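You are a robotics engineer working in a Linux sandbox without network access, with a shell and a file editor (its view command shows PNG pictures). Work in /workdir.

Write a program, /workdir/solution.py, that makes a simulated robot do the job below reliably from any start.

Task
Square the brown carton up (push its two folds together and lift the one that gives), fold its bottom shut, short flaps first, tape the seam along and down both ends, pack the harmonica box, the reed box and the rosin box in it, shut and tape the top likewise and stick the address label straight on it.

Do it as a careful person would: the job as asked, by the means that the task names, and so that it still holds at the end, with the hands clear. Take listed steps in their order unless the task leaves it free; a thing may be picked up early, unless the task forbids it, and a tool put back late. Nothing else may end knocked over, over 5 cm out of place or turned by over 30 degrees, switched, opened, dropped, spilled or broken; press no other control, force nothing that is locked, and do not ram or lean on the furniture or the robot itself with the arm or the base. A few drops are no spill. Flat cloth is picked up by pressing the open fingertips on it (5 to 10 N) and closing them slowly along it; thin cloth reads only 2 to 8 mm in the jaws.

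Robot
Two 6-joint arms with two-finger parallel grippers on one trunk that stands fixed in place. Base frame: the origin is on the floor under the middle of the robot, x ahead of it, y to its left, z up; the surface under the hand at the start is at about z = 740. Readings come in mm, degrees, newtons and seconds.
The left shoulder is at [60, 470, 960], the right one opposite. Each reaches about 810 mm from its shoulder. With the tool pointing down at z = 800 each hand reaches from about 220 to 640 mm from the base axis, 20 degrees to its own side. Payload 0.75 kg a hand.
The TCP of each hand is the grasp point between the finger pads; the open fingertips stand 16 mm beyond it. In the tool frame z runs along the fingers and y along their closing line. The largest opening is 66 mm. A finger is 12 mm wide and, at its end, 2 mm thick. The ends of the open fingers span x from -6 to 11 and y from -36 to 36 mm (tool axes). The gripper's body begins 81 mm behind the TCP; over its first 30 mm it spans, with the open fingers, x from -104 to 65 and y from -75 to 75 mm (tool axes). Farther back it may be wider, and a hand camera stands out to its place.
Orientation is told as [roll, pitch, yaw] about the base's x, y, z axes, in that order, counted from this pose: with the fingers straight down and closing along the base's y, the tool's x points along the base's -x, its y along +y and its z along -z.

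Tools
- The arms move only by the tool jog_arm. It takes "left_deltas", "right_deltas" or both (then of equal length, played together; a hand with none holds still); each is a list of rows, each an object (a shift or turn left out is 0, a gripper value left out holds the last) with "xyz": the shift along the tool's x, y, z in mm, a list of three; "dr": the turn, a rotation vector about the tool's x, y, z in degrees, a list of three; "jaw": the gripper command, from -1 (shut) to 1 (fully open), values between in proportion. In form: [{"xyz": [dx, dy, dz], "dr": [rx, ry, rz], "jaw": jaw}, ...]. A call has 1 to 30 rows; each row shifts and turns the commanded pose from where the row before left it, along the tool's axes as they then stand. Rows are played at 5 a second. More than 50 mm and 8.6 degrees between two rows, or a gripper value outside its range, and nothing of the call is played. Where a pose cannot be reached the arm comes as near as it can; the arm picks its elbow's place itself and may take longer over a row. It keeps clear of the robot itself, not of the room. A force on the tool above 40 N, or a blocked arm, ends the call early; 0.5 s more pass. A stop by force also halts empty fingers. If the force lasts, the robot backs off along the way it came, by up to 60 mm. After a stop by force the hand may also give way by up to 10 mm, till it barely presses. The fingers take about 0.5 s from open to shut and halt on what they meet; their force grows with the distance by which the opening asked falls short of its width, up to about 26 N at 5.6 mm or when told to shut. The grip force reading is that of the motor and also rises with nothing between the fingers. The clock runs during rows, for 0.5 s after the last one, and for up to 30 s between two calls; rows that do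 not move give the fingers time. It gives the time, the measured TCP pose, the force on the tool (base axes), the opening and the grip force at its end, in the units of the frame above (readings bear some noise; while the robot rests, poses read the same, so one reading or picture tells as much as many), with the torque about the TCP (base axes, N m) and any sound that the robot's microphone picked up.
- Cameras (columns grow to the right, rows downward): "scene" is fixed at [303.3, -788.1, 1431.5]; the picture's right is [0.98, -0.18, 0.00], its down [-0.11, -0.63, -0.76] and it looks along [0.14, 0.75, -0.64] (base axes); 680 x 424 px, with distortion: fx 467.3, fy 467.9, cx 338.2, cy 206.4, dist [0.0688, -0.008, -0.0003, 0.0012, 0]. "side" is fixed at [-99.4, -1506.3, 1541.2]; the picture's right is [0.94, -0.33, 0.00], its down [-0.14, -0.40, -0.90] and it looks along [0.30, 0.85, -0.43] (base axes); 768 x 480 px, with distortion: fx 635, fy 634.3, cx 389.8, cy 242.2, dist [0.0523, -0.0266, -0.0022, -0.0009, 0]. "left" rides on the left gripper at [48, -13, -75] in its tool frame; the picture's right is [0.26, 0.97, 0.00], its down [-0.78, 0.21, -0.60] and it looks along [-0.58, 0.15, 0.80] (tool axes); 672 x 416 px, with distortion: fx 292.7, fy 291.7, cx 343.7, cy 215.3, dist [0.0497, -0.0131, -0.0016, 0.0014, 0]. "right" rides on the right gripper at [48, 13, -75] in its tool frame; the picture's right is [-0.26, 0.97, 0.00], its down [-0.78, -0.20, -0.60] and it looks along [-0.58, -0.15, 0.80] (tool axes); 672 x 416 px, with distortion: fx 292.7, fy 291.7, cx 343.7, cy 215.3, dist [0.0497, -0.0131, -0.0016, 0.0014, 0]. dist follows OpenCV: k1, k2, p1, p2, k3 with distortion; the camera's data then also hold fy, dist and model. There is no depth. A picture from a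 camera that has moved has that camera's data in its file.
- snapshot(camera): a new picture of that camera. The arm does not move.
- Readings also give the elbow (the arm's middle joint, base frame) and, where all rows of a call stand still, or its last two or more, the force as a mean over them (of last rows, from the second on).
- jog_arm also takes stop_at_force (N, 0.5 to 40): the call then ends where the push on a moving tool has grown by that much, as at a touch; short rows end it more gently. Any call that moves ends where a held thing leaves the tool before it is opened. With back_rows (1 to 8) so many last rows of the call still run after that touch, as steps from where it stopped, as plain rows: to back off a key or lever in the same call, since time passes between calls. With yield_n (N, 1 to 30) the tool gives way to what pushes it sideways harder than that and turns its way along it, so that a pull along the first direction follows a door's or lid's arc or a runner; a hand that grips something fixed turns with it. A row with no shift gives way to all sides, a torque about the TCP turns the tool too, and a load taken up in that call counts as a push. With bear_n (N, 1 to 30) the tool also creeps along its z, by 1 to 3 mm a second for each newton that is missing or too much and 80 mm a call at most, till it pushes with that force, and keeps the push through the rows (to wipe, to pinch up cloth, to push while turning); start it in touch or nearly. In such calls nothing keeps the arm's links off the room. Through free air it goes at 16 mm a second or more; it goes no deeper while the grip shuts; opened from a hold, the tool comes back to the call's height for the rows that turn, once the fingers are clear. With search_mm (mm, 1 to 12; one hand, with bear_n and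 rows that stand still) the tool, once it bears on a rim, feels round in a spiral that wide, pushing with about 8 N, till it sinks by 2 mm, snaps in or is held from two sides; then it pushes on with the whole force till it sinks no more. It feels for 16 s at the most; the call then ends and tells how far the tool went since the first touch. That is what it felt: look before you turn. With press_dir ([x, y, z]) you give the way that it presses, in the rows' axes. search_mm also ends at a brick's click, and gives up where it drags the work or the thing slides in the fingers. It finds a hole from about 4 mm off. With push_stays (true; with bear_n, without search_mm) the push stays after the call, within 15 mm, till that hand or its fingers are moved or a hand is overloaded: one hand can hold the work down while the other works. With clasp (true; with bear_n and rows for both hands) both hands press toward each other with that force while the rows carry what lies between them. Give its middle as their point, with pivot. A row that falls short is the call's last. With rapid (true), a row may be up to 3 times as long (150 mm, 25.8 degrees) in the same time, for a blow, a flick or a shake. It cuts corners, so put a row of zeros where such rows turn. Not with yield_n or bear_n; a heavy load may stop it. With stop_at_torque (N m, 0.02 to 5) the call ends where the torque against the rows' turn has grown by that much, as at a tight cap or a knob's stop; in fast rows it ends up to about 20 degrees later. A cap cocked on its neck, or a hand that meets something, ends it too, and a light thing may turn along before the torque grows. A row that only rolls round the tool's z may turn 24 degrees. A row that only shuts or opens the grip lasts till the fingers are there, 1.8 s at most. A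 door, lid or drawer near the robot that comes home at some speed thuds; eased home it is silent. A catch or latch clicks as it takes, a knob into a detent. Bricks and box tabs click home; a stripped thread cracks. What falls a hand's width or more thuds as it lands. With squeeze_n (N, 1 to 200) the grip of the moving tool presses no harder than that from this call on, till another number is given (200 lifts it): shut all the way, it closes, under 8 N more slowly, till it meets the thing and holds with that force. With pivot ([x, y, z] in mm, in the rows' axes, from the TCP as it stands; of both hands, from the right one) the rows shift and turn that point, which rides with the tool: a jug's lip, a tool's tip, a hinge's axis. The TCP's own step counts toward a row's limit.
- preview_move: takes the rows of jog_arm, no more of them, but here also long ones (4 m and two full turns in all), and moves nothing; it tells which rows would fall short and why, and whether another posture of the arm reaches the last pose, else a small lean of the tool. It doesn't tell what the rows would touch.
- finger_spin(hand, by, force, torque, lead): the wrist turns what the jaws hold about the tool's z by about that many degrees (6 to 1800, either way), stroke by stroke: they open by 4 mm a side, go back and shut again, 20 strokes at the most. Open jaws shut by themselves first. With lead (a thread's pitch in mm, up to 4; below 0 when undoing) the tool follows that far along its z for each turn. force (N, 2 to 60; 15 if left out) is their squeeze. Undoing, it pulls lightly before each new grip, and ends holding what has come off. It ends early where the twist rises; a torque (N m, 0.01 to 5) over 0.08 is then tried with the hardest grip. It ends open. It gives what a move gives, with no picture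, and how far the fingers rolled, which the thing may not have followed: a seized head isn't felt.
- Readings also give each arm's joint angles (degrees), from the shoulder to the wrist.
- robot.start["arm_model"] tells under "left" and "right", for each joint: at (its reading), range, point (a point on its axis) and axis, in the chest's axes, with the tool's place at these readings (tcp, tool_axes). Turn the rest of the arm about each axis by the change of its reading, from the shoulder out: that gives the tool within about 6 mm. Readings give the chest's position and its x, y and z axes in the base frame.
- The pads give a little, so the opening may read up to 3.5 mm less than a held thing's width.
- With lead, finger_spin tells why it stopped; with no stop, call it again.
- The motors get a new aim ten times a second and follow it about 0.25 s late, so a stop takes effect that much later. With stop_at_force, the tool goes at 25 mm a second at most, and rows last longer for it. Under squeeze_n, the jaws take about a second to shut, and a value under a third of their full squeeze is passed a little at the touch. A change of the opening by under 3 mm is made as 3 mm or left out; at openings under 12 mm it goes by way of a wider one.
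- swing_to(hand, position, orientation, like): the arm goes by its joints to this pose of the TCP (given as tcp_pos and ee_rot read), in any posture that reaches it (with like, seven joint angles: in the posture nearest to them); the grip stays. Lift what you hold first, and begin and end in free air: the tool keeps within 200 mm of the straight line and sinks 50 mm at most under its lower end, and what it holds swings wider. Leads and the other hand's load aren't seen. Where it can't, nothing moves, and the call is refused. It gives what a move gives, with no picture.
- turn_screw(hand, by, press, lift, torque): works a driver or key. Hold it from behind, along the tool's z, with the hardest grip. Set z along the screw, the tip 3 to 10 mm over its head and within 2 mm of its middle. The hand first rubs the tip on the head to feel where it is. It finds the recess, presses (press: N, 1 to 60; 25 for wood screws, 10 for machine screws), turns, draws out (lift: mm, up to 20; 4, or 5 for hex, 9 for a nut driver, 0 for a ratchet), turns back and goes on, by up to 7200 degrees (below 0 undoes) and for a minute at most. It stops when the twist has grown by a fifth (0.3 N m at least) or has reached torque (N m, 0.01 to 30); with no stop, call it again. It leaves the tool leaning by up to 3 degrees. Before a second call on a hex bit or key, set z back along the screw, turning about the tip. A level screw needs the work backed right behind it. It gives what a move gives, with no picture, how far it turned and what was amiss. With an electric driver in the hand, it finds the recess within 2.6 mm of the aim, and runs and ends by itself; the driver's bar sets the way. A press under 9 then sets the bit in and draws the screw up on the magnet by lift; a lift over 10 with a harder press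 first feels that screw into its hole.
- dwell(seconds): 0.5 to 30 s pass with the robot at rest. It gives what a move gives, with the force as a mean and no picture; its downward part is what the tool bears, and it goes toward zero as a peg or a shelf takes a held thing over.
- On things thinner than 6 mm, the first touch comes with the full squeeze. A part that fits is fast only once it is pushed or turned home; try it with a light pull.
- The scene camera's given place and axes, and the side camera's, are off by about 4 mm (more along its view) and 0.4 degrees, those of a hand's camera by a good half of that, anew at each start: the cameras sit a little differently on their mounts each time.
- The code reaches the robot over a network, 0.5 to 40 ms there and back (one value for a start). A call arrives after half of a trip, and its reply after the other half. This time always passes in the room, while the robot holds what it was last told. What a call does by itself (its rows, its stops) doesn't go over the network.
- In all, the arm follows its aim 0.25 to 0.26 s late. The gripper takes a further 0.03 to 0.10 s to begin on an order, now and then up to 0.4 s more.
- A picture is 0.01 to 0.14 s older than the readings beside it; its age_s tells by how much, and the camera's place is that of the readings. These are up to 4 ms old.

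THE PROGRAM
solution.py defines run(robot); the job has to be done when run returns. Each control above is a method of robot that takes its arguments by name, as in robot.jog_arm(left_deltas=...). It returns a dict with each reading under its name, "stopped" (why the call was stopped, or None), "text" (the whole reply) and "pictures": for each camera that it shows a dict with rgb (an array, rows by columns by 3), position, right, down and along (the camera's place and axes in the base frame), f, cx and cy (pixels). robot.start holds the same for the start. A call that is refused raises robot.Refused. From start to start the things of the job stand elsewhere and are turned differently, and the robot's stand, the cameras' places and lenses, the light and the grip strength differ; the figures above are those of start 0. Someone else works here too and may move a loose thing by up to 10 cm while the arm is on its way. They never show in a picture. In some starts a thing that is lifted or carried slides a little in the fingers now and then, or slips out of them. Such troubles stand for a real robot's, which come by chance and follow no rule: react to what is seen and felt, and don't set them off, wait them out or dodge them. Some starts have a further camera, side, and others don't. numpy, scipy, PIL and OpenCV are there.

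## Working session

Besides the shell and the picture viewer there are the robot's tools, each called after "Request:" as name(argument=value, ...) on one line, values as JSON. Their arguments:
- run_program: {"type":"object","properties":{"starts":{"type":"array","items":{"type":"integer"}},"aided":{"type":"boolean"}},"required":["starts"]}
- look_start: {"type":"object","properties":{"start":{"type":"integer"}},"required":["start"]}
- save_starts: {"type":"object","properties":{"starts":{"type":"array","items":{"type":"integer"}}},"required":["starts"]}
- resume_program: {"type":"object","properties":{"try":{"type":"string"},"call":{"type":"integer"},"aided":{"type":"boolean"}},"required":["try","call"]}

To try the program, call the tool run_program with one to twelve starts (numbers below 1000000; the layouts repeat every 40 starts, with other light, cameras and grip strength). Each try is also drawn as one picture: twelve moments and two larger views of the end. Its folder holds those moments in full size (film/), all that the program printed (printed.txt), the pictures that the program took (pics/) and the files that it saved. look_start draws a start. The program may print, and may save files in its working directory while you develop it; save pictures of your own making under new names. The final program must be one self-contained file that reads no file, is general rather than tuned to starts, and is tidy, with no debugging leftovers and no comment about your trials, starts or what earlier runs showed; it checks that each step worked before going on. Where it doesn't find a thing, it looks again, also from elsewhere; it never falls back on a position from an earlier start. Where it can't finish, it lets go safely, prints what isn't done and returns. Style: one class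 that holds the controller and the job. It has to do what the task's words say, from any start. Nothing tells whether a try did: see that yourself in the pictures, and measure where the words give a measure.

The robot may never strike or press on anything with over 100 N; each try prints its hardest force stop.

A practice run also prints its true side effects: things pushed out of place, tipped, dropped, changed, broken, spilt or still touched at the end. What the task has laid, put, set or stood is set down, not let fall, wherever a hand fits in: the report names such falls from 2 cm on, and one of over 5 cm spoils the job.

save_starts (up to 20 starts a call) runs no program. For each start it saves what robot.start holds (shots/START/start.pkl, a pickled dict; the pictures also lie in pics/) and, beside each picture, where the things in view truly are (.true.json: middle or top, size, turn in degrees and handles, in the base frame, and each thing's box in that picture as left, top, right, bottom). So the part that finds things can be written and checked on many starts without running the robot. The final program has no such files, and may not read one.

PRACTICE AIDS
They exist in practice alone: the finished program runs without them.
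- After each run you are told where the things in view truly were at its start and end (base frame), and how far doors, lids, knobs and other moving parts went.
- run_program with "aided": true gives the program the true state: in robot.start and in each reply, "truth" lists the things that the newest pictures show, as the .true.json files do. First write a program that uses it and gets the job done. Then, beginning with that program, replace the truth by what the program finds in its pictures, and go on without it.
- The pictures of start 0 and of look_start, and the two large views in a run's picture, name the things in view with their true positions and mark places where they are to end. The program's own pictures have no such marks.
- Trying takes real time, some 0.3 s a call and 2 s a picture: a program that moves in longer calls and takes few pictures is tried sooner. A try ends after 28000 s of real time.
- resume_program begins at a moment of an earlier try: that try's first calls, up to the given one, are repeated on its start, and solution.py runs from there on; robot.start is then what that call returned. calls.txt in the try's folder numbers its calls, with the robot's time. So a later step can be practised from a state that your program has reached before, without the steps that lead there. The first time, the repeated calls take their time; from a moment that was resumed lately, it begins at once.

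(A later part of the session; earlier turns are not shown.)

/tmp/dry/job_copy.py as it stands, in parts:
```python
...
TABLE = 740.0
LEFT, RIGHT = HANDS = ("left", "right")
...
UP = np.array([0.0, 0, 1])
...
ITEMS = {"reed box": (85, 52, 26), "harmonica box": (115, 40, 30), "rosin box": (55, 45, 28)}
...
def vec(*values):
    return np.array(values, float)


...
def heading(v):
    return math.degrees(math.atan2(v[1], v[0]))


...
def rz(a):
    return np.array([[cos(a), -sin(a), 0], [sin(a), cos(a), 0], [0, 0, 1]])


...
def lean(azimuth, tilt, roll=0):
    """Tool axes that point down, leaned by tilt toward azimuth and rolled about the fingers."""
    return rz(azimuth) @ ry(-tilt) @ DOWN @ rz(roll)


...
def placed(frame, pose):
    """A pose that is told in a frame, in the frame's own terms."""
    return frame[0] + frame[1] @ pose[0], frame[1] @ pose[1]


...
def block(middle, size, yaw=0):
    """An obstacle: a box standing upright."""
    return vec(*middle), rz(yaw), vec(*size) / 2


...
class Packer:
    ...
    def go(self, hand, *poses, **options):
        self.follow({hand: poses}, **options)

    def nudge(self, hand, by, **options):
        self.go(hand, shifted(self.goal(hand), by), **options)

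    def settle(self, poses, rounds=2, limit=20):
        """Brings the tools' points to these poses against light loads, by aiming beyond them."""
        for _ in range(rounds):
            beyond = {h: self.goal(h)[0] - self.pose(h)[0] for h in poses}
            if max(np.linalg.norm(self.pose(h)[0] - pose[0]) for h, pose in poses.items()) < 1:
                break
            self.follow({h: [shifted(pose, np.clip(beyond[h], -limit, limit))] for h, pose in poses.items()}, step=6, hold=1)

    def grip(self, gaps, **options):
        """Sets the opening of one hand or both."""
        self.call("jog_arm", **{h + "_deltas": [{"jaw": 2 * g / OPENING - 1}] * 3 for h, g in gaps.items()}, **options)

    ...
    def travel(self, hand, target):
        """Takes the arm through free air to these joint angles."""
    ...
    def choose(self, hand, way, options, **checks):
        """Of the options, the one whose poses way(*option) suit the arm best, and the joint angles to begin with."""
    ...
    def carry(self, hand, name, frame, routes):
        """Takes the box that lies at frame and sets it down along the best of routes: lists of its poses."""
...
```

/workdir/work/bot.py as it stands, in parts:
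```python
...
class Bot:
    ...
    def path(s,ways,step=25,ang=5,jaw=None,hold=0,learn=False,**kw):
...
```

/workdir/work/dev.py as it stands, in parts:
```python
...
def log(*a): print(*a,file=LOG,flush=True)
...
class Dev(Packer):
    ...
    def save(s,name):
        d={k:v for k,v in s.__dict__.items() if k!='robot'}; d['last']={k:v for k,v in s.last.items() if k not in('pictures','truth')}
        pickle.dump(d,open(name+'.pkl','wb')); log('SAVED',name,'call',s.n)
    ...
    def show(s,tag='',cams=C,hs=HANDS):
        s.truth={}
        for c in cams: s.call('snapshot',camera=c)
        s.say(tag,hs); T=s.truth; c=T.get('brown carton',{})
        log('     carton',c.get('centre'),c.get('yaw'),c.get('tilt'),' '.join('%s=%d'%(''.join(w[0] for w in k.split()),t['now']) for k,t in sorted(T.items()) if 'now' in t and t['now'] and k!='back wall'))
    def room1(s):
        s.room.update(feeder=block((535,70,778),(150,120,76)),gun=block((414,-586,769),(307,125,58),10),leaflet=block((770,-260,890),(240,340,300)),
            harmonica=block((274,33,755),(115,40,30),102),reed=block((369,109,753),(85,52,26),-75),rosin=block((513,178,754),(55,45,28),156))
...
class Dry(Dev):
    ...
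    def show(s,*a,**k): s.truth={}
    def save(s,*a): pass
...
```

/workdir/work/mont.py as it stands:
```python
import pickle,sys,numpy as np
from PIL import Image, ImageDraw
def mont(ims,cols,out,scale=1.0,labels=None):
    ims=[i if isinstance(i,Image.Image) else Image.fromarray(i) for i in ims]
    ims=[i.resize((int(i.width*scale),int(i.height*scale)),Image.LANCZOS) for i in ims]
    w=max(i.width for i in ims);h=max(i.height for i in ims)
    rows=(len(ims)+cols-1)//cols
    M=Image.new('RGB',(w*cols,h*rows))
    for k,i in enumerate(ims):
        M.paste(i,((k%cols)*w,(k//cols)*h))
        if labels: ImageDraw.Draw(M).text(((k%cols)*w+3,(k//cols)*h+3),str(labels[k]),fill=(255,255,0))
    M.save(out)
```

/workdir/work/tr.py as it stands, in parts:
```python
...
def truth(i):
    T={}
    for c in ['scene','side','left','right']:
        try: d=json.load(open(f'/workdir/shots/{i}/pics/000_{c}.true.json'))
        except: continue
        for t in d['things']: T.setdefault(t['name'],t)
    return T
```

```bash
cd /workdir; cat work/dev.py; cat solution.py; cat work/build.sh work/lg work/film.py work/lay.py work/tr.py; cat /tmp/dry/dr.py; ls /tmp/dry; ls runs | tail -20
```

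```text
import sys,os,pickle,time
sys.path.insert(0,'/workdir/work')
os.system('cat /workdir/work/src/*.py > job_copy.py'); sys.path.insert(0,os.getcwd())
from job_copy import *
import job_copy
np.set_printoptions(suppress=True,linewidth=200,precision=1)
LOG=open('log.txt','w')
def log(*a): print(*a,file=LOG,flush=True)
CAL={1:{'right':vec(-.3,0,.2,.86,-.69,-2.65),'left':vec(.53,.28,-.65,-.79,.15,.86)}}
C=('scene','side')
class Dev(Packer):
    def __init__(s,robot,state=None,cal=None):
        s.n=0; s.truth={}
        if state:
            st=robot.start; robot0=FakeRobot(1); super().__init__(robot0); s.robot=robot
        else: super().__init__(robot)
        if cal:
            s.offset={h:CAL[cal][h].copy() for h in HANDS}; s.aimed={h:s.joints(h) for h in HANDS}
        if state:
            if not state.startswith('/'):
                import glob; r,n=state.split('/'); state=glob.glob(f'/workdir/runs/{r}_*/{n}.pkl')[0]
            s.__dict__.update(pickle.load(open(state,'rb')))
    def save(s,name):
        d={k:v for k,v in s.__dict__.items() if k!='robot'}; d['last']={k:v for k,v in s.last.items() if k not in('pictures','truth')}
        pickle.dump(d,open(name+'.pkl','wb')); log('SAVED',name,'call',s.n)
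    def call(s,name,**k):
        s.n+=1; r=super().call(name,**k)
        if r.get('stopped'): log('  STOP',r['stopped'][:160])
        for ln in r.get('text','').splitlines():
            if any(w in ln.lower() for w in ('sound','heard','microphone')): log('  SOUND',ln[:200])
        if name=='snapshot': s.truth.update({t['name'].replace('brown carton ',''):t for t in r.get('truth',[])})
        return r
    def note(s,*a): log('  ',*a)
    def say(s,tag='',hs=HANDS):
        log(tag,'#%d t=%.0f'%(s.n,s.last['clock']),*['%s p%s e%s F%s g%.1f'%(h[0].upper(),s.pose(h)[0].round().astype(int),s.miss(h),np.round(s.last[h+'_force']).astype(int),s.gap(h)) for h in hs])
    def show(s,tag='',cams=C,hs=HANDS):
        s.truth={}
        for c in cams: s.call('snapshot',camera=c)
        s.say(tag,hs); T=s.truth; c=T.get('brown carton',{})
        log('     carton',c.get('centre'),c.get('yaw'),c.get('tilt'),' '.join('%s=%d'%(''.join(w[0] for w in k.split()),t['now']) for k,t in sorted(T.items()) if 'now' in t and t['now'] and k!='back wall'))
    def room1(s):
        s.room.update(feeder=block((535,70,778),(150,120,76)),gun=block((414,-586,769),(307,125,58),10),leaflet=block((770,-260,890),(240,340,300)),
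            harmonica=block((274,33,755),(115,40,30),102),reed=block((369,109,753),(85,52,26),-75),rosin=block((513,178,754),(55,45,28),156))
class FakeRobot:
    Refused=KeyError
    def __init__(s,i=1): s.start=pickle.load(open(f'/workdir/shots/{i}/start.pkl','rb'))
class Dry(Dev):
    quiet=False
    def call(s,name,**k):
        for h in HANDS:
            rows=k.get(h+'_deltas') or [{}]
            if 'jaw' in rows[-1]: s.last[h+'_finger_gap']=(rows[-1]['jaw']+1)*33
            q=s.aimed[h]-s.offset[h]; p,R=forward(h,q); s.last[h+'_joint angles']=np.insert(q,2,0); s.last[h+'_tcp_pos']=p
            s.last[h+'_ee_rot']=Rotation.from_matrix(R@DOWN.T).as_euler('xyz',degrees=True)
        s.last['clock']+=.5+.2*max(len(k.get(h+'_deltas',[])) for h in HANDS)
        return {'stopped':None}
    def note(s,*a):
        if not s.quiet: print('  ',*a)
    def show(s,*a,**k): s.truth={}
    def save(s,*a): pass
def explain(b,hand,poses,ignore=()):
    for p in poses:
        w=p[0]-HAND*p[1][:,2]-SHOULDER[hand]
        print(p[0].round(),round(np.linalg.norm(w)),[(q.round(),round(b.clearance(hand,q,ignore,None,False))) for q in inverse(hand,p)])
def _choose(s,hand,way,options,**k):
    options=list(options)
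    try: return Packer.choose(s,hand,way,options,**k)
    except RuntimeError:
        if not s.quiet:
            o=max(options,key=lambda o:(s.rate(hand,way(*o),**k)[0],sum(bool(inverse(hand,p)) for p in way(*o)))); print(o); explain(s,hand,way(*o),k.get('ignore',()))
        raise
Dry.choose=_choose
def _both(s,way,options,common=((),),**k):
    try: return Packer.ready_both(s,way,options,common,**k)
    except RuntimeError:
        if not s.quiet:
            for hand in HANDS:
                R=[(s.rate(hand,way(hand,*o),**k)[0],sum(bool(inverse(hand,p)) for p in way(hand,*o)),o) for o in [(*c,*o) for c in common for o in options[hand]]]; R.sort(reverse=True)
                print(hand,[(round(r[0]),r[2]) for r in R[:6]])
                if R[0][0]<0: explain(s,hand,way(hand,*R[0][2]),k.get('ignore',()))
        raise
Dry.ready_both=_both
def true_top(s,p,yaw):
    c=s.truth.get('brown carton')
    if not c or 'inside' not in s.truth: return p,rz(yaw)
    return vec(*s.truth['inside']['top'][:2],p[2]),rz(yaw+wrap(c['yaw']-yaw,180))
Dev.true_top=true_top
def true_gun(s):
    """corrects on_gun from the truth"""
    t=s.truth.get('blue tape gun')
    if not t: return
    p,R=s.pose(RIGHT); c=R.T@(vec(*t['centre'])-p); h=R.T@(vec(*t['handles'][0])-p)
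    G=s.on_gun[1].T  # gun axes in tool
    a,bb=unit(G@vec(-93.4,-17,0)),unit(h-c); G=turn(np.degrees(np.cross(a,bb)))@G
    new=(-G.T@c,G.T); old=s.on_gun
    log('   on_gun',new[0],turn_between(old[1],new[1]),'roller moved in tool',(ROLLER-new[0])@new[1]-(ROLLER-old[0])@old[1])
    s.on_gun=new
def roller(s,top):
    p,R=s.pose(RIGHT); r=p+R@((ROLLER-s.on_gun[0])@s.on_gun[1]); log('     roller',(r-top[0])@top[1],[ (k,t) for k,t in s.truth.items() if 'tape' in k and 'gun' not in k])
Dev.true_gun=true_gun; Dev.roller=roller
def true_item(s,name):
    t=s.truth.get(name) or s.memo[name]
    return vec(*t['centre']),rz(t['yaw'])
Dev.true_item=true_item
import sys; sys.path.insert(0,'/workdir/work')
from dev import *
def run(robot):
    b=Dev(robot,'047/s9')
    for k in ('harmonica','reed','rosin'): del b.room[k]
    F={'harmonica box':(vec(250,33,755),rz(81)),'reed box':(vec(369,109,753),rz(-75)),'rosin box':(vec(513,178,754),rz(156))}
    for k,f in F.items(): b.room[k]=block(f[0],ITEMS[k],heading(f[1][:,0]))
    b.travel(RIGHT,inverse(RIGHT,(vec(380,-560,1000),lean(0,20,180)))[0] if inverse(RIGHT,(vec(380,-560,1000),lean(0,20,180))) else inverse(RIGHT,(vec(380,-560,1000),lean(0,20,0)))[0])
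    for k,y in (('harmonica box',370),('reed box',270)):
        p=vec(370,y,TABLE+ITEMS[k][2]/2)
        F[k]=b.carry(LEFT,k,F[k],[[(p+h*UP,rz(a)) for h in (70,20,0)] for a in (0,180)])
        b.room[k]=block(F[k][0],ITEMS[k],heading(F[k][1][:,0])); log(b.truth.get(k))
    b.save('s10')
    top=(vec(360,-123,927),rz(-56)); new=(vec(345,-60,842.5),rz(-80))
    b.turn_over(top,new)
    b.save('s11')
    top=b.true_top(new[0],-80); log(top[0])
    b.room['carton']=block((*top[0][:2],835),(247,177,190),-80)
    b.travel(RIGHT,inverse(RIGHT,(vec(380,-560,1000),lean(0,20,0)))[0])
    b.pack(top,F)
    b.save('s12')
#!/bin/bash
cat /workdir/work/src/*.py > /workdir/work/job.py
#!/bin/bash
cat $(ls -d /workdir/runs/* | tail -1)/log.txt
import sys,glob,os;sys.path.insert(0,'/workdir/work')
from mont import *
# film.py cam cols scale [crop x0,y0,x1,y1|-] [first:last:step] [run]
run=sys.argv[6] if len(sys.argv)>6 else sorted(glob.glob('/workdir/runs/*'))[-1]
cams=sys.argv[1].split(',')
F=[f for f in sorted(glob.glob(run+'/pics/*.png'),key=lambda f:int(os.path.basename(f).split('_')[0])) if os.path.basename(f)[:-4].split('_')[1] in cams and not os.path.basename(f).startswith('000')]
if len(sys.argv)>5 and sys.argv[5]!='-': F=F[slice(*[int(v) if v else None for v in sys.argv[5].split(':')])]
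I=[Image.open(f).convert('RGB') for f in F]
if len(sys.argv)>4 and sys.argv[4]!='-': I=[i.crop([int(v) for v in sys.argv[4].split(',')]) for i in I]
mont(I,int(sys.argv[2]),'/workdir/work/c1.png',float(sys.argv[3]),[os.path.basename(f)[:-4] for f in F])
import sys; sys.path.insert(0,'/workdir/work')
from tr import *
import numpy as np, cv2
def rect(c,s,yaw):
    a=np.radians(yaw); R=np.array([[np.cos(a),-np.sin(a)],[np.sin(a),np.cos(a)]])
    return np.array(c[:2])+np.array([(-1,-1),(1,-1),(1,1),(-1,1)])*np.array(s[:2])/2@R.T
ims=[]
for i in range(40):
    T=truth(i); im=np.full((190,330,3),255,np.uint8)
    px=lambda P:np.round(np.column_stack([(500-P[:,1])/4,(860-P[:,0])/4])).astype(np.int32)
    for v in range(-800,600,100): cv2.line(im,*[tuple(p) for p in px(np.array([[100,v],[860,v]]))],(180,180,180) if v==0 else (235,235,235))
    for v in range(200,900,100): cv2.line(im,*[tuple(p) for p in px(np.array([[v,500],[v,-820]]))],(180,180,180) if v==400 else (235,235,235))
    c=T['brown carton']; a=np.radians(c['yaw'])
    cv2.fillPoly(im,[px(rect(np.array(c['centre'][:2])+85*np.array([np.cos(a),np.sin(a)]),(410,274),c['yaw']))],(110,160,200))
    for k,t in T.items():
        if 'size' in t and 'centre' in t and 'carton' not in k:
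            col={'har':(0,0,220),'ree':(0,200,220),'ros':(0,160,0),'lab':(60,60,60),'add':(255,0,255),'blu':(220,100,0)}.get(k[:3],(150,150,150))
            cv2.polylines(im,[px(rect(t['centre'],t['size'],t['yaw']))],True,col,1)
    cv2.putText(im,str(i),(3,14),0,.5,(0,0,0)); cv2.rectangle(im,(0,0),(329,189),(0,0,0)); ims.append(im)
cv2.imwrite('/workdir/work/c1.png',np.vstack([np.hstack(ims[r*5:r*5+5]) for r in range(8)]))
import json,glob
def truth(i):
    T={}
    for c in ['scene','side','left','right']:
        try: d=json.load(open(f'/workdir/shots/{i}/pics/000_{c}.true.json'))
        except: continue
        for t in d['things']: T.setdefault(t['name'],t)
    return T
import sys; sys.path.insert(0,'/workdir/work')
import dev
dev.Dev=dev.Dry
src=open('/workdir/solution.py').read(); g={}; exec(src,g); g['run'](dev.FakeRobot())
a.txt
b.txt
dr.py
job_copy.py
k.py
log.txt
t1.py
top.py
tp.py
tp2.py
028_start1
029_start1
030_start1
031_start1
032_start1
033_start1
034_start1
035_start1
036_start1
037_start1
038_start1
039_start1
040_start1
041_start1
042_start1
043_start1
044_start1
045_start1
046_start1
047_start1
```

View /workdir/start0/pics/000_scene.png

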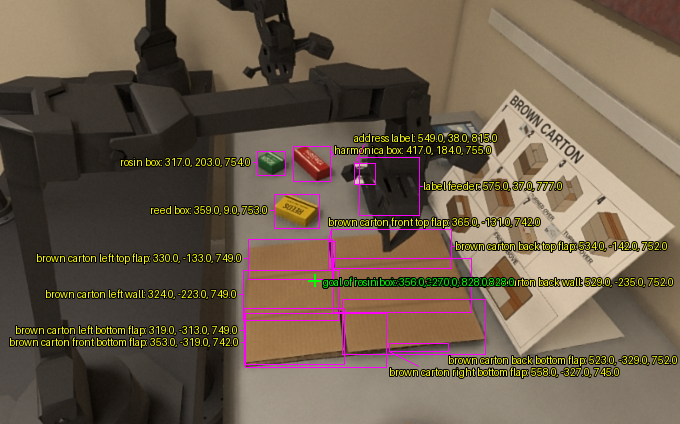

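```bash
cd /workdir; python3 work/lay.py; python3 -c "
import sys; sys.path.insert(0,'work')
from tr import *
T=truth(1)
for k,t in T.items(): print(k,{a:b for a,b in t.items() if a not in('name','box')})
"; cat runs/047_start1/printed.txt | tail -20; ls runs/047_start1
```

```text
brown carton {'centre': [390.0, -165.0, 742.0], 'size': [240.0, 101.0, 4.0], 'yaw': -90.0, 'tilt': 0, 'foot_top_z': [740.0, 743.0]}
harmonica box {'centre': [274.0, 33.0, 755.0], 'size': [115.0, 40.0, 30.0], 'yaw': 102.0, 'tilt': 0, 'foot_top_z': [740.0, 770.0]}
brown carton inside {'top': [345.0, -165.0, 828.0], 'size': [228.0, 158.0], 'yaw': -90.0}
reed box {'centre': [369.0, 109.0, 753.0], 'size': [85.0, 52.0, 26.0], 'yaw': -75.0, 'tilt': 0, 'foot_top_z': [740.0, 766.0]}
rosin box {'centre': [513.0, 178.0, 754.0], 'size': [55.0, 45.0, 28.0], 'yaw': 156.0, 'tilt': 0, 'foot_top_z': [740.0, 768.0]}
address label {'centre': [520.0, 70.0, 815.0], 'size': [76.0, 114.0, 0.0], 'yaw': -90.0, 'tilt': 0, 'foot_top_z': [814.0, 816.0]}
brown carton back wall {'centre': [390.0, -335.0, 752.0], 'moves': 'turns', 'axis': [-1.0, 0.0, 0.0], 'pivot': [390.0, -455.0, 750.0], 'now': 178.0, 'shut_open': [90.0, 0.0]}
brown carton back top flap {'centre': [484.0, -335.0, 752.0], 'handles': [[519.0, -335.0, 752.0]], 'moves': 'turns', 'axis': [0.0, 1.0, 0.0], 'pivot': [441.0, -335.0, 752.0], 'now': 0.0, 'shut_open': [90.0, 0.0]}
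brown carton front top flap {'centre': [484.0, -165.0, 742.0], 'handles': [[519.0, -165.0, 742.0]], 'moves': 'turns', 'axis': [0.0, -1.0, 0.0], 'pivot': [441.0, -165.0, 742.0], 'now': 0.0, 'shut_open': [90.0, 0.0]}
brown carton left wall {'centre': [390.0, -130.0, 749.0], 'moves': 'turns', 'axis': [-1.0, 0.0, 0.0], 'pivot': [390.0, -215.0, 750.0], 'now': 2.0, 'shut_open': [90.0, 0.0]}
brown carton left top flap {'centre': [480.0, -130.0, 749.0], 'handles': [[515.0, -130.0, 749.0]], 'moves': 'turns', 'axis': [0.0, 1.0, -0.03], 'pivot': [437.0, -130.0, 749.0], 'now': 0.0, 'shut_open': [90.0, 0.0]}
brown carton back bottom flap {'centre': [296.0, -335.0, 752.0], 'handles': [[261.0, -374.0, 752.0]], 'moves': 'turns', 'axis': [0.0, -1.0, 0.0], 'pivot': [339.0, -335.0, 752.0], 'now': 0.0, 'shut_open': [90.0, 0.0]}
brown carton front bottom flap {'centre': [296.0, -165.0, 742.0], 'handles': [[261.0, -126.0, 742.0]], 'moves': 'turns', 'axis': [0.0, 1.0, 0.0], 'pivot': [339.0, -165.0, 742.0], 'now': 0.0, 'shut_open': [90.0, 0.0]}
brown carton left bottom flap {'centre': [300.0, -130.0, 749.0], 'handles': [[265.0, -157.0, 750.0]], 'moves': 'turns', 'axis': [0.0, -1.0, 0.03], 'pivot': [343.0, -130.0, 749.0], 'now': 0.0, 'shut_open': [90.0, 0.0]}
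label feeder {'centre': [546.0, 70.0, 777.0], 'size': [120.0, 118.0, 75.0], 'yaw': -90.0, 'tilt': 0, 'foot_top_z': [740.0, 815.0]}
blue tape gun {'centre': [414.0, -586.0, 769.0], 'size': [307.0, 125.0, 58.0], 'yaw': 10.0, 'tilt': 0, 'foot_top_z': [740.0, 798.0], 'handles': [[325.0, -619.0, 769.0]]}
__pycache__
calls.txt
film
film.png
job_copy.py
log.txt
pics
printed.txt
s10.pkl
s8.pkl
s9.pkl
solution.py
t1.pkl
```

View /workdir/work/c1.png

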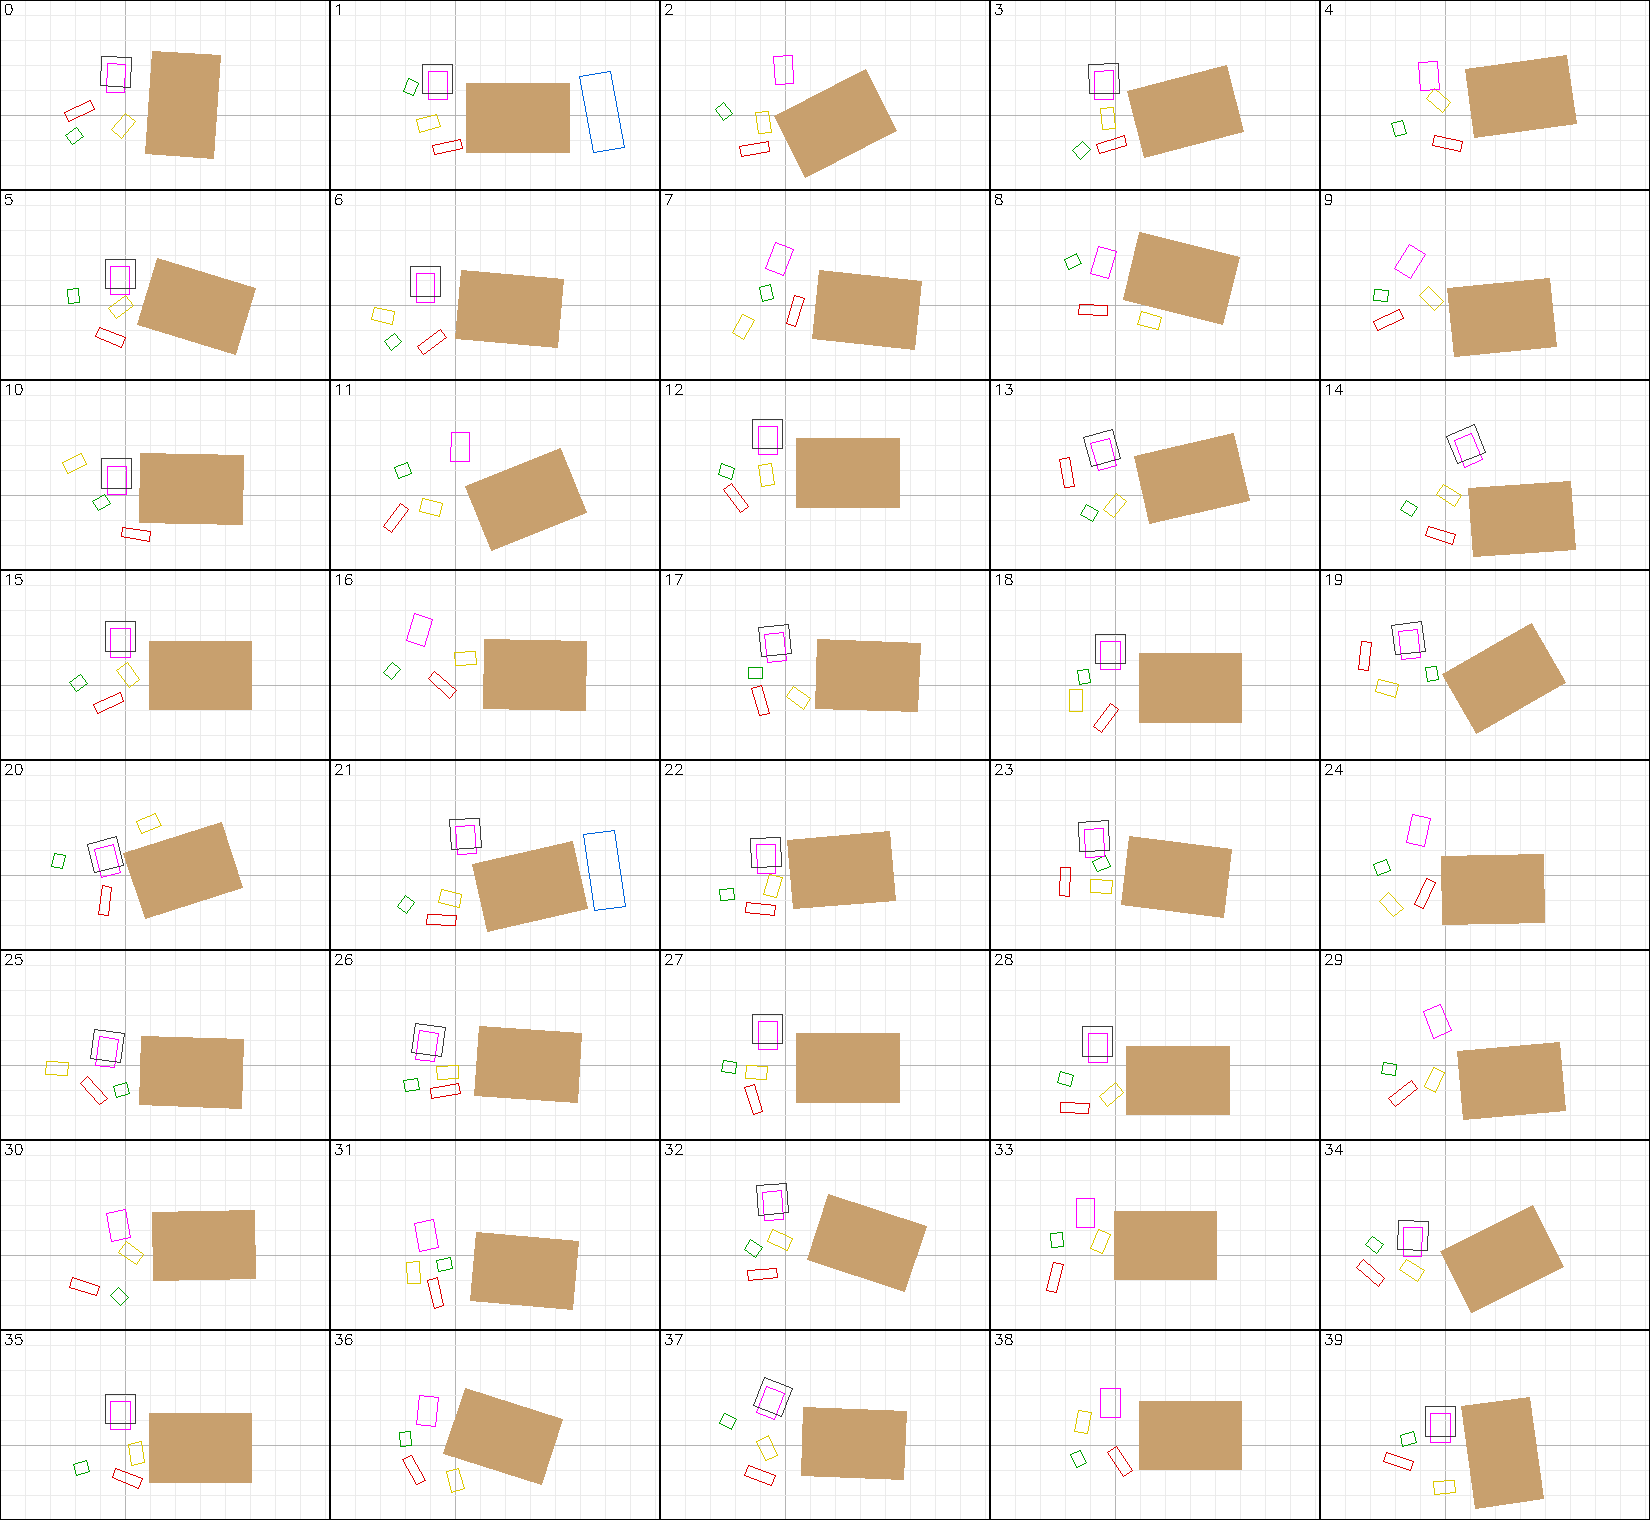

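```bash
cd /workdir; cat > solution.py <<'E'
import sys; sys.path.insert(0,'/workdir/work')
from dev import *
def run(robot):
    b=Dev(robot,cal=1); b.room1()
    for k in ('harmonica','reed','rosin'): del b.room[k]
    b.room['carton']=block((390,-250,747),(274,410,14))
    F={'harmonica box':(vec(274,33,755),rz(102)),'reed box':(vec(369,109,753),rz(-75)),'rosin box':(vec(513,178,754),rz(156))}
    for k,f in F.items(): b.room[k]=block(f[0],ITEMS[k],heading(f[1][:,0]))
    for k,y in (('harmonica box',370),('reed box',270)):
        p=vec(370,y,TABLE+ITEMS[k][2]/2)
        F[k]=b.carry(LEFT,k,F[k],[[(p+h*UP,rz(a)) for h in (70,20,0)] for a in (0,180)])
        b.room[k]=block(F[k][0],ITEMS[k],heading(F[k][1][:,0])); log(b.truth.get(k))
    b.F=F
    b.save('s1')
    label=(vec(463,70,815),rz(0))
    def pinch(tilt,roll,back=0,up=0):
        tool=lean(0,tilt,roll)
        return placed(label,(vec(18-back,0,up)-tool@vec(2,0,16),tool))
    def sh(tag):
        b.show(tag,('scene','side','left')); log('    ',{k:v for k,v in b.truth.get('address label',{}).items() if k!='box'})
    b.grip({LEFT:24})
    o,q=b.choose(LEFT,lambda *o:[pinch(*o,45,10),pinch(*o),pinch(*o,30,90)],itertools.product((65,),(90,-90)),ignore=('feeder',))
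    b.travel(LEFT,q)
    b.settle({LEFT:pinch(*o,30,0)})
    sh('before')
    b.nudge(LEFT,vec(30,0,0),step=6)
    sh('at')
    b.grip({LEFT:0})
    sh('shut'); b.save('s2')
    for back,up in ((0,15),(0,35),(10,60),(30,90),(40,130)):
        b.go(LEFT,pinch(*o,back,up),step=5); sh('up %d'%up)
    b.save('s3')
E
cd /tmp/dry; python3 dr.py
```

```text
   harmonica box [ 0.2  0.  -1. ] score 18
   reed box [ 0.  0. -1.] score 34
   left chooses (65, -90) score 26
```

Request:
run_program(starts=[1], aided=true)

```text
start 1: the program ran to its end; ended at 77 s after 73 calls; force stops 0; side effects: post label is still touched; picture: runs/048_start1/film.png
truly, at the start (base frame, mm): brown carton middle [390.0, -165.0, 742.0], turned -90.0 degrees; harmonica box middle [274.0, 33.0, 755.0], turned 102.0 degrees; brown carton inside top [345.0, -165.0, 828.0], turned -90.0 degrees; reed box middle [369.0, 109.0, 753.0], turned -75.0 degrees; rosin box middle [513.0, 178.0, 754.0], turned 156.0 degrees; address label middle [520.0, 70.0, 815.0], turned -90.0 degrees; brown carton back wall middle [390.0, -335.0, 752.0], turned to 178.0 degrees (shut 90.0, open 0.0); brown carton back top flap middle [484.0, -335.0, 752.0], turned to 0.0 degrees (shut 90.0, open 0.0); brown carton front top flap middle [484.0, -165.0, 742.0], turned to 0.0 degrees (shut 90.0, open 0.0); brown carton left wall middle [390.0, -130.0, 749.0], turned to 2.0 degrees (shut 90.0, open 0.0); brown carton left top flap middle [480.0, -130.0, 749.0], turned to 0.0 degrees (shut 90.0, open 0.0); brown carton back bottom flap middle [296.0, -335.0, 752.0], turned to 0.0 degrees (shut 90.0, open 0.0); brown carton front bottom flap middle [296.0, -165.0, 742.0], turned to 0.0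 degrees (shut 90.0, open 0.0); brown carton left bottom flap middle [300.0, -130.0, 749.0], turned to 0.0 degrees (shut 90.0, open 0.0); label feeder middle [546.0, 70.0, 777.0], turned -90.0 degrees; blue tape gun middle [414.0, -586.0, 769.0], turned 10.0 degrees
truly, at the end (base frame, mm): brown carton middle [390.0, -165.0, 742.0], turned -90.0 degrees; harmonica box middle [365.0, 371.0, 755.0], turned -180.0 degrees; brown carton inside top [345.0, -165.0, 828.0], turned -90.0 degrees; reed box middle [368.0, 270.0, 753.0], turned 0.0 degrees; rosin box middle [513.0, 178.0, 754.0], turned 156.0 degrees; address label middle [469.0, 73.0, 915.0], turned -90.0 degrees; label feeder middle [546.0, 70.0, 777.0], turned -90.0 degrees; brown carton back wall middle [390.0, -335.0, 752.0], turned to 178.0 degrees (shut 90.0, open 0.0); brown carton back top flap middle [484.0, -335.0, 752.0], turned to 0.0 degrees (shut 90.0, open 0.0); brown carton front top flap middle [484.0, -165.0, 742.0], turned to 0.0 degrees (shut 90.0, open 0.0); brown carton left wall middle [390.0, -130.0, 749.0], turned to 2.0 degrees (shut 90.0, open 0.0); brown carton left top flap middle [480.0, -130.0, 749.0], turned to 0.0 degrees (shut 90.0, open 0.0); brown carton back bottom flap middle [296.0, -335.0, 752.0], turned to 0.0 degrees (shut 90.0, open 0.0); brown carton front bottom flap middle [296.0, -165.0, 742.0], turned to 0.0 degrees (shut 90.0, open 0.0); brown carton left bottom flap middle [300.0, -130.0, 749.0], turned to 0.0 degrees (shut 90.0, open 0.0); blue tape gun middle [414.0, -586.0, 769.0], turned 10.0 degrees
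truly, parts that move: brown carton back wall turns from 90 (shut) to 0 (open) degrees: 178 at the start, 178 to 178 on the way, 178 at the end; brown carton back top flap turns from 90 (shut) to 0 (open) degrees: 0 at the start, 0 to 0 on the way, 0 at the end; brown carton front top flap turns from 90 (shut) to 0 (open) degrees: 0 at the start, 0 to 0 on the way, 0 at the end; brown carton left wall turns from 90 (shut) to 0 (open) degrees: 2 at the start, 2 to 2 on the way, 2 at the end; brown carton left top flap turns from 90 (shut) to 0 (open) degrees: 0 at the start, 0 to 0 on the way, 0 at the end; brown carton back bottom flap turns from 90 (shut) to 0 (open) degrees: 0 at the start, 0 to 0 on the way, 0 at the end; brown carton front bottom flap turns from 90 (shut) to 0 (open) degrees: 0 at the start, 0 to 0 on the way, 0 at the end; brown carton left bottom flap turns from 90 (shut) to 0 (open) degrees: 0 at the start, 0 to 0 on the way, 0 at the end
```

```bash
cd /workdir; work/lg | grep -v "     carton" | cut -c1-190; python3 work/film.py left 4 0.6 - -
```

```text
   harmonica box [ 0.2  0.  -1. ] score 18
gripped #9 t=12 L p[276  25 765] e[-0.9 -1.2 -0.7] F[-1  2  3] g39.3 R p[ 433 -256  990] e[ 0.  -0.3  0.9] F[-2  0 -1] g65.9
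down #16 t=23 L p[376 370 767] e[-1.4  1.   1.4] F[1 0 6] g39.5 R p[ 433 -255  990] e[0.1 0.  1.1] F[-2  0  0] g65.9
out #19 t=27 L p[376 370 834] e[-1.4  0.2 -1.4] F[ 0  1 -4] g48.3 R p[ 433 -255  990] e[0.2 0.  1.1] F[-1 -1  0] g65.9
{'name': 'harmonica box', 'centre': [365.0, 371.0, 755.0], 'size': [115.0, 40.0, 30.0], 'yaw': -180.0, 'tilt': 0, 'foot_top_z': [740.0, 770.0]}
   reed box [ 0.  0. -1.] score 33
gripped #27 t=38 L p[373 106 766] e[ 0.8 -1.   0.4] F[ 2 -2  6] g50.8 R p[ 433 -255  990] e[0.2 0.1 1.1] F[-1  0 -1] g65.9
down #34 t=48 L p[373 270 767] e[-1.2  1.6  1.4] F[ 0 -1  3] g50.8 R p[ 433 -255  990] e[0.3 0.1 1. ] F[0 0 0] g65.9
out #37 t=52 L p[375 269 836] e[0.2 1.1 0.9] F[ 0  0 -4] g59.8 R p[ 433 -255  990] e[0.3 0.1 1. ] F[0 0 0] g65.9
{'name': 'reed box', 'centre': [368.0, 270.0, 753.0], 'size': [85.0, 52.0, 26.0], 'yaw': 0.0, 'tilt': 0, 'foot_top_z': [740.0, 766.0]}
SAVED s1 call 37
   left chooses (65, -90) score 26
before #45 t=64 L p[438  72 820] e[ 1.5  0.4 -0.6] F[ 1 -2 -2] g23.9 R p[ 433 -255  990] e[0.3 0.1 0.9] F[ 0  0 -1] g65.9
     {'name': 'address label', 'centre': [520.0, 70.0, 815.0], 'size': [76.0, 114.0, 0.0], 'yaw': -90.0, 'tilt': 0, 'foot_top_z': [814.0, 816.0]}
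at #49 t=65 L p[467  72 821] e[0.1 0.5 0.8] F[-5  5  4] g23.9 R p[ 433 -255  990] e[0.3 0.1 0.9] F[0 0 0] g65.9
     {'name': 'address label', 'centre': [520.0, 70.0, 815.0], 'size': [76.0, 114.0, 0.0], 'yaw': -90.0, 'tilt': 0, 'foot_top_z': [814.0, 816.0]}
shut #53 t=67 L p[469  72 830] e[ 2.3 -0.1  9.7] F[-8  8  9] g0.0 R p[ 433 -255  990] e[0.3 0.1 0.9] F[ 0 -1  1] g65.9
     {'name': 'address label', 'centre': [521.0, 70.0, 823.0], 'size': [76.0, 114.0, 0.0], 'yaw': -90.0, 'tilt': 0, 'foot_top_z': [815.0, 831.0]}
SAVED s2 call 53
up 15 #57 t=68 L p[467  75 832] e[ 0.8  3.  -4.4] F[ 3 -6 -4] g0.0 R p[ 433 -255  990] e[0.3 0.1 0.9] F[0 0 1] g65.9
     {'name': 'address label', 'centre': [520.0, 73.0, 824.0], 'size': [76.0, 114.0, 0.0], 'yaw': -90.0, 'tilt': 2, 'foot_top_z': [815.0, 833.0]}
up 35 #61 t=70 L p[468  76 853] e[ 1.7  3.5 -3.8] F[ 3 -6 -5] g0.0 R p[ 433 -255  990] e[0.3 0.1 0.9] F[0 0 0] g65.9
     {'name': 'address label', 'centre': [519.0, 74.0, 834.0], 'size': [76.0, 114.0, 0.0], 'yaw': -90.0, 'tilt': 20, 'foot_top_z': [815.0, 854.0]}
up 60 #65 t=72 L p[455  73 877] e[-1.1  0.9 -4.3] F[ 4 -6 -4] g0.0 R p[ 433 -255  990] e[0.3 0.1 0.9] F[ 0  0 -1] g65.9
     {'name': 'address label', 'centre': [500.0, 72.0, 847.0], 'size': [76.0, 114.0, 0.0], 'yaw': -90.0, 'tilt': 37, 'foot_top_z': [815.0, 879.0]}
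up 90 #69 t=74 L p[436  73 908] e[-0.5  0.9 -3.7] F[ 5 -7 -4] g0.0 R p[ 433 -255  990] e[0.3 0.1 0.9] F[0 0 0] g65.9
     {'name': 'address label', 'centre': [480.0, 72.0, 875.0], 'size': [76.0, 114.0, 0.0], 'yaw': -90.0, 'tilt': 39, 'foot_top_z': [842.0, 909.0]}
up 130 #73 t=76 L p[426  74 948] e[-0.7  1.9 -4.2] F[ 2 -1 -4] g0.0 R p[ 433 -255  990] e[0.3 0.1 0.9] F[-1 -1  0] g65.9
     {'name': 'address label', 'centre': [469.0, 73.0, 915.0], 'size': [76.0, 114.0, 0.0], 'yaw': -90.0, 'tilt': 40, 'foot_top_z': [881.0, 949.0]}
SAVED s3 call 73
```

View /workdir/work/c1.png

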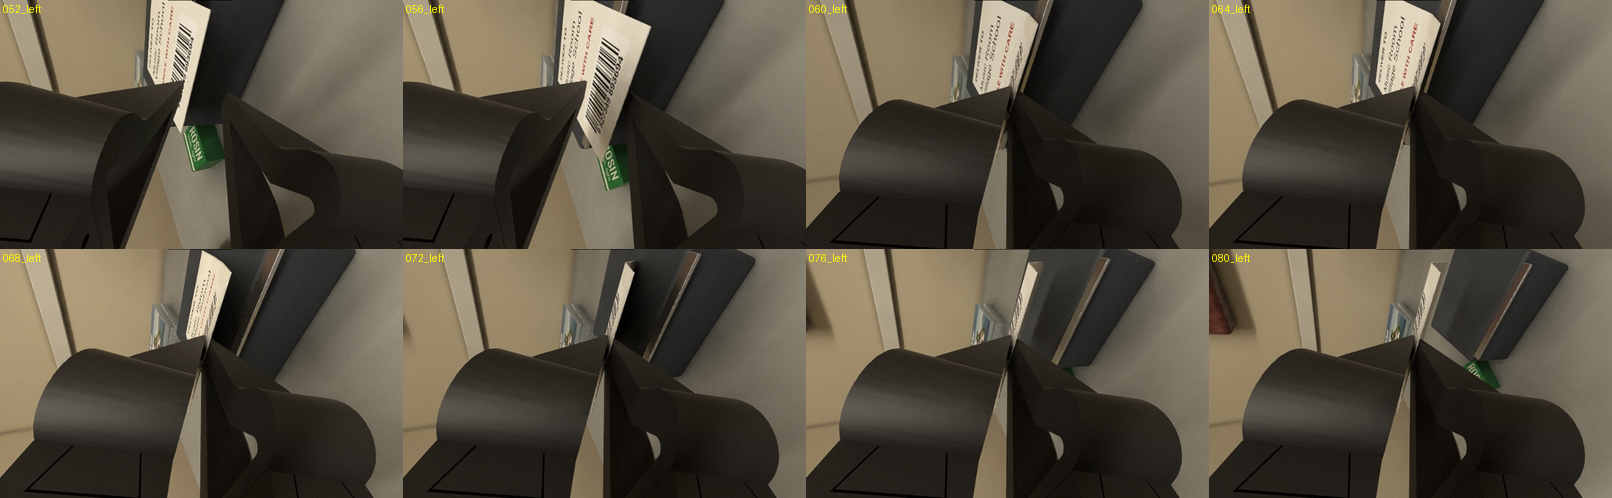

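```bash
cd /workdir; for r in 032 037 040 044 045 047; do echo "== $r"; cat runs/${r}_start1/solution.py | tail -n +3; done; grep -A1 -E "^(free|SAVED)" runs/032_start1/log.txt | tail -8 | cut -c1-200
```

```text
== 032
def run(robot):
    b=Dev(robot,cal=1)
    b.room['feeder']=block((535,70,778),(150,120,76))
    b.square_up((390,-45),0,45)
== 037
def run(robot):
    b=Dev(robot,'032/s2'); b.room1()
    b.room['carton']=block((397,-266,828),(276,260,178))
    b.travel(RIGHT,inverse(RIGHT,(vec(400,-600,1050),lean(0,10)))[0])
    b.stand_up(vec(397,-266),-89,vec(385,-170),-50)
    b.save('s3')
== 040
def run(robot):
    b=Dev(robot,'032/s2'); b.room1()
    b.room['carton']=block((397,-266,828),(276,260,178))
    b.travel(RIGHT,inverse(RIGHT,(vec(400,-600,1050),lean(0,10)))[0])
    b.stand_up(vec(397,-266),-89,vec(384,-148),-50)
    b.save('s3')
    top=b.true_top(vec(378,-144,927),-50)
    b.room['carton']=block((*top[0][:2],876),(247,177,274),-50)
    b.fold_short(top)
    b.save('s4')
    top=b.true_top(vec(378,-144,927),-50)
    b.fold_long(top)
    b.save('s5')
== 044
def run(robot):
    b=Dev(robot,'040/s3'); b.room1()
    top=b.true_top(vec(378,-144,927),-50)
    b.room['carton']=block((*top[0][:2],876),(247,177,274),-50)
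    b.fold_short(top)
    b.travel(RIGHT,inverse(RIGHT,(vec(380,-480,1000),lean(0,20,0)))[0])
    b.save('s4')
    for side in (1,-1):
        top=b.true_top(top[0],-50); log(top[0])
        b.fold_long(top,side)
    b.save('s5')
    top=b.true_top(top[0],-50); log(top[0])
    b.hold_shut(top)
    b.save('s6')
    b.take_gun((vec(414,-586,769),rz(10)))
    b.save('s7')
== 045
def run(robot):
    b=Dev(robot,'044/s5')
    top=b.true_top(vec(351,-129,927),-57); log(top[0])
    b.room['carton']=block((*top[0][:2],876),(247,177,250),-57)
    b.hold_shut(top)
    top=b.true_top(top[0],-57); log(top[0])
    b.room['carton']=block((*top[0][:2],835),(247,177,190),-57)
    b.take_gun((vec(414,-586,769),rz(10)))
    r=lambda *a,**k: b.rolling(top,*a,**k)
    E=LENGTH+12
    _,q=b.choose(RIGHT,lambda:[r(E+35,-48,88),r(E,-48,88),r(E,0,85),r(LENGTH,15,75),r(0,15,70),r(-LENGTH,15,45),r(-E,-50,35)],[()],ignore=('carton',))
    b.travel(RIGHT,q)
    b.show('ready'); b.true_gun(); b.go(RIGHT,r(E+20,-48,88)); b.settle({RIGHT:r(E+20,-48,88)}); b.show('near'); b.roller(top)
    b.save('s7')
    A=('scene','side','left')
    b.go(RIGHT,r(E,-48,88),r(E,-48,88,(-6,0)),step=5); b.show('on',A); b.roller(top)
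    b.go(RIGHT,r(E,-20,88,(-6,0)),step=5); b.show('up',A); b.roller(top)
    b.go(RIGHT,r(E,0,86,(-6,0)),*[r(LENGTH-2+12*cos(a),2+12*sin(a),86-a/9,(-6*cos(a),-8*sin(a))) for a in (30,60,90)],step=5); b.show('corner',A); b.roller(top)
    for x in (80,30,0):
        b.go(RIGHT,r(x,14,72,(0,-8)),step=8); b.show('top',A); b.roller(top)
    b.save('s8')
== 047
def run(robot):
    b=Dev(robot,'045/s7')
    top=(vec(360,-123,927),rz(-56))
    b.tape(top)
    b.save('s8')
    b.return_gun((vec(414,-586,769),rz(10)))
    log(b.truth.get('blue tape gun'))
    b.save('s9')
    r=b.look(RIGHT,top[0]+top[1]@vec(123,0,-30),[(124+a,t,220) for a in (0,-20,-40) for t in (60,50)]); log(r.keys())
    b.look(LEFT,top[0]+top[1]@vec(-123,0,-30),[(-56+a,t,220) for a in (0,-20,20) for t in (60,50)])
    b.save('s10')
     carton [394.0, -167.0, 742.0] -89.0 0 lw=14
--
SAVED s1 call 39
100 #42 t=70 L p[386  10 817] e[-1.1 -2.9 -1.4] F[ 5 -6 -4] g0.0 R p[ 396 -275  918] e[ 4.  -0.2  6.3] F[-3 -4  5] g65.9
--
free #56 t=144 L p[387 139 941] e[-0.3  0.5  2.7] F[ 1  0 -1] g0.0 R p[ 392 -394  960] e[0.1 0.2 0.7] F[ 0  1 -4] g65.5
     carton [397.0, -272.0, 742.0] -89.0 0 fbf=0 ftf=0 lw=94 rw=94
SAVED s2 call 56
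```

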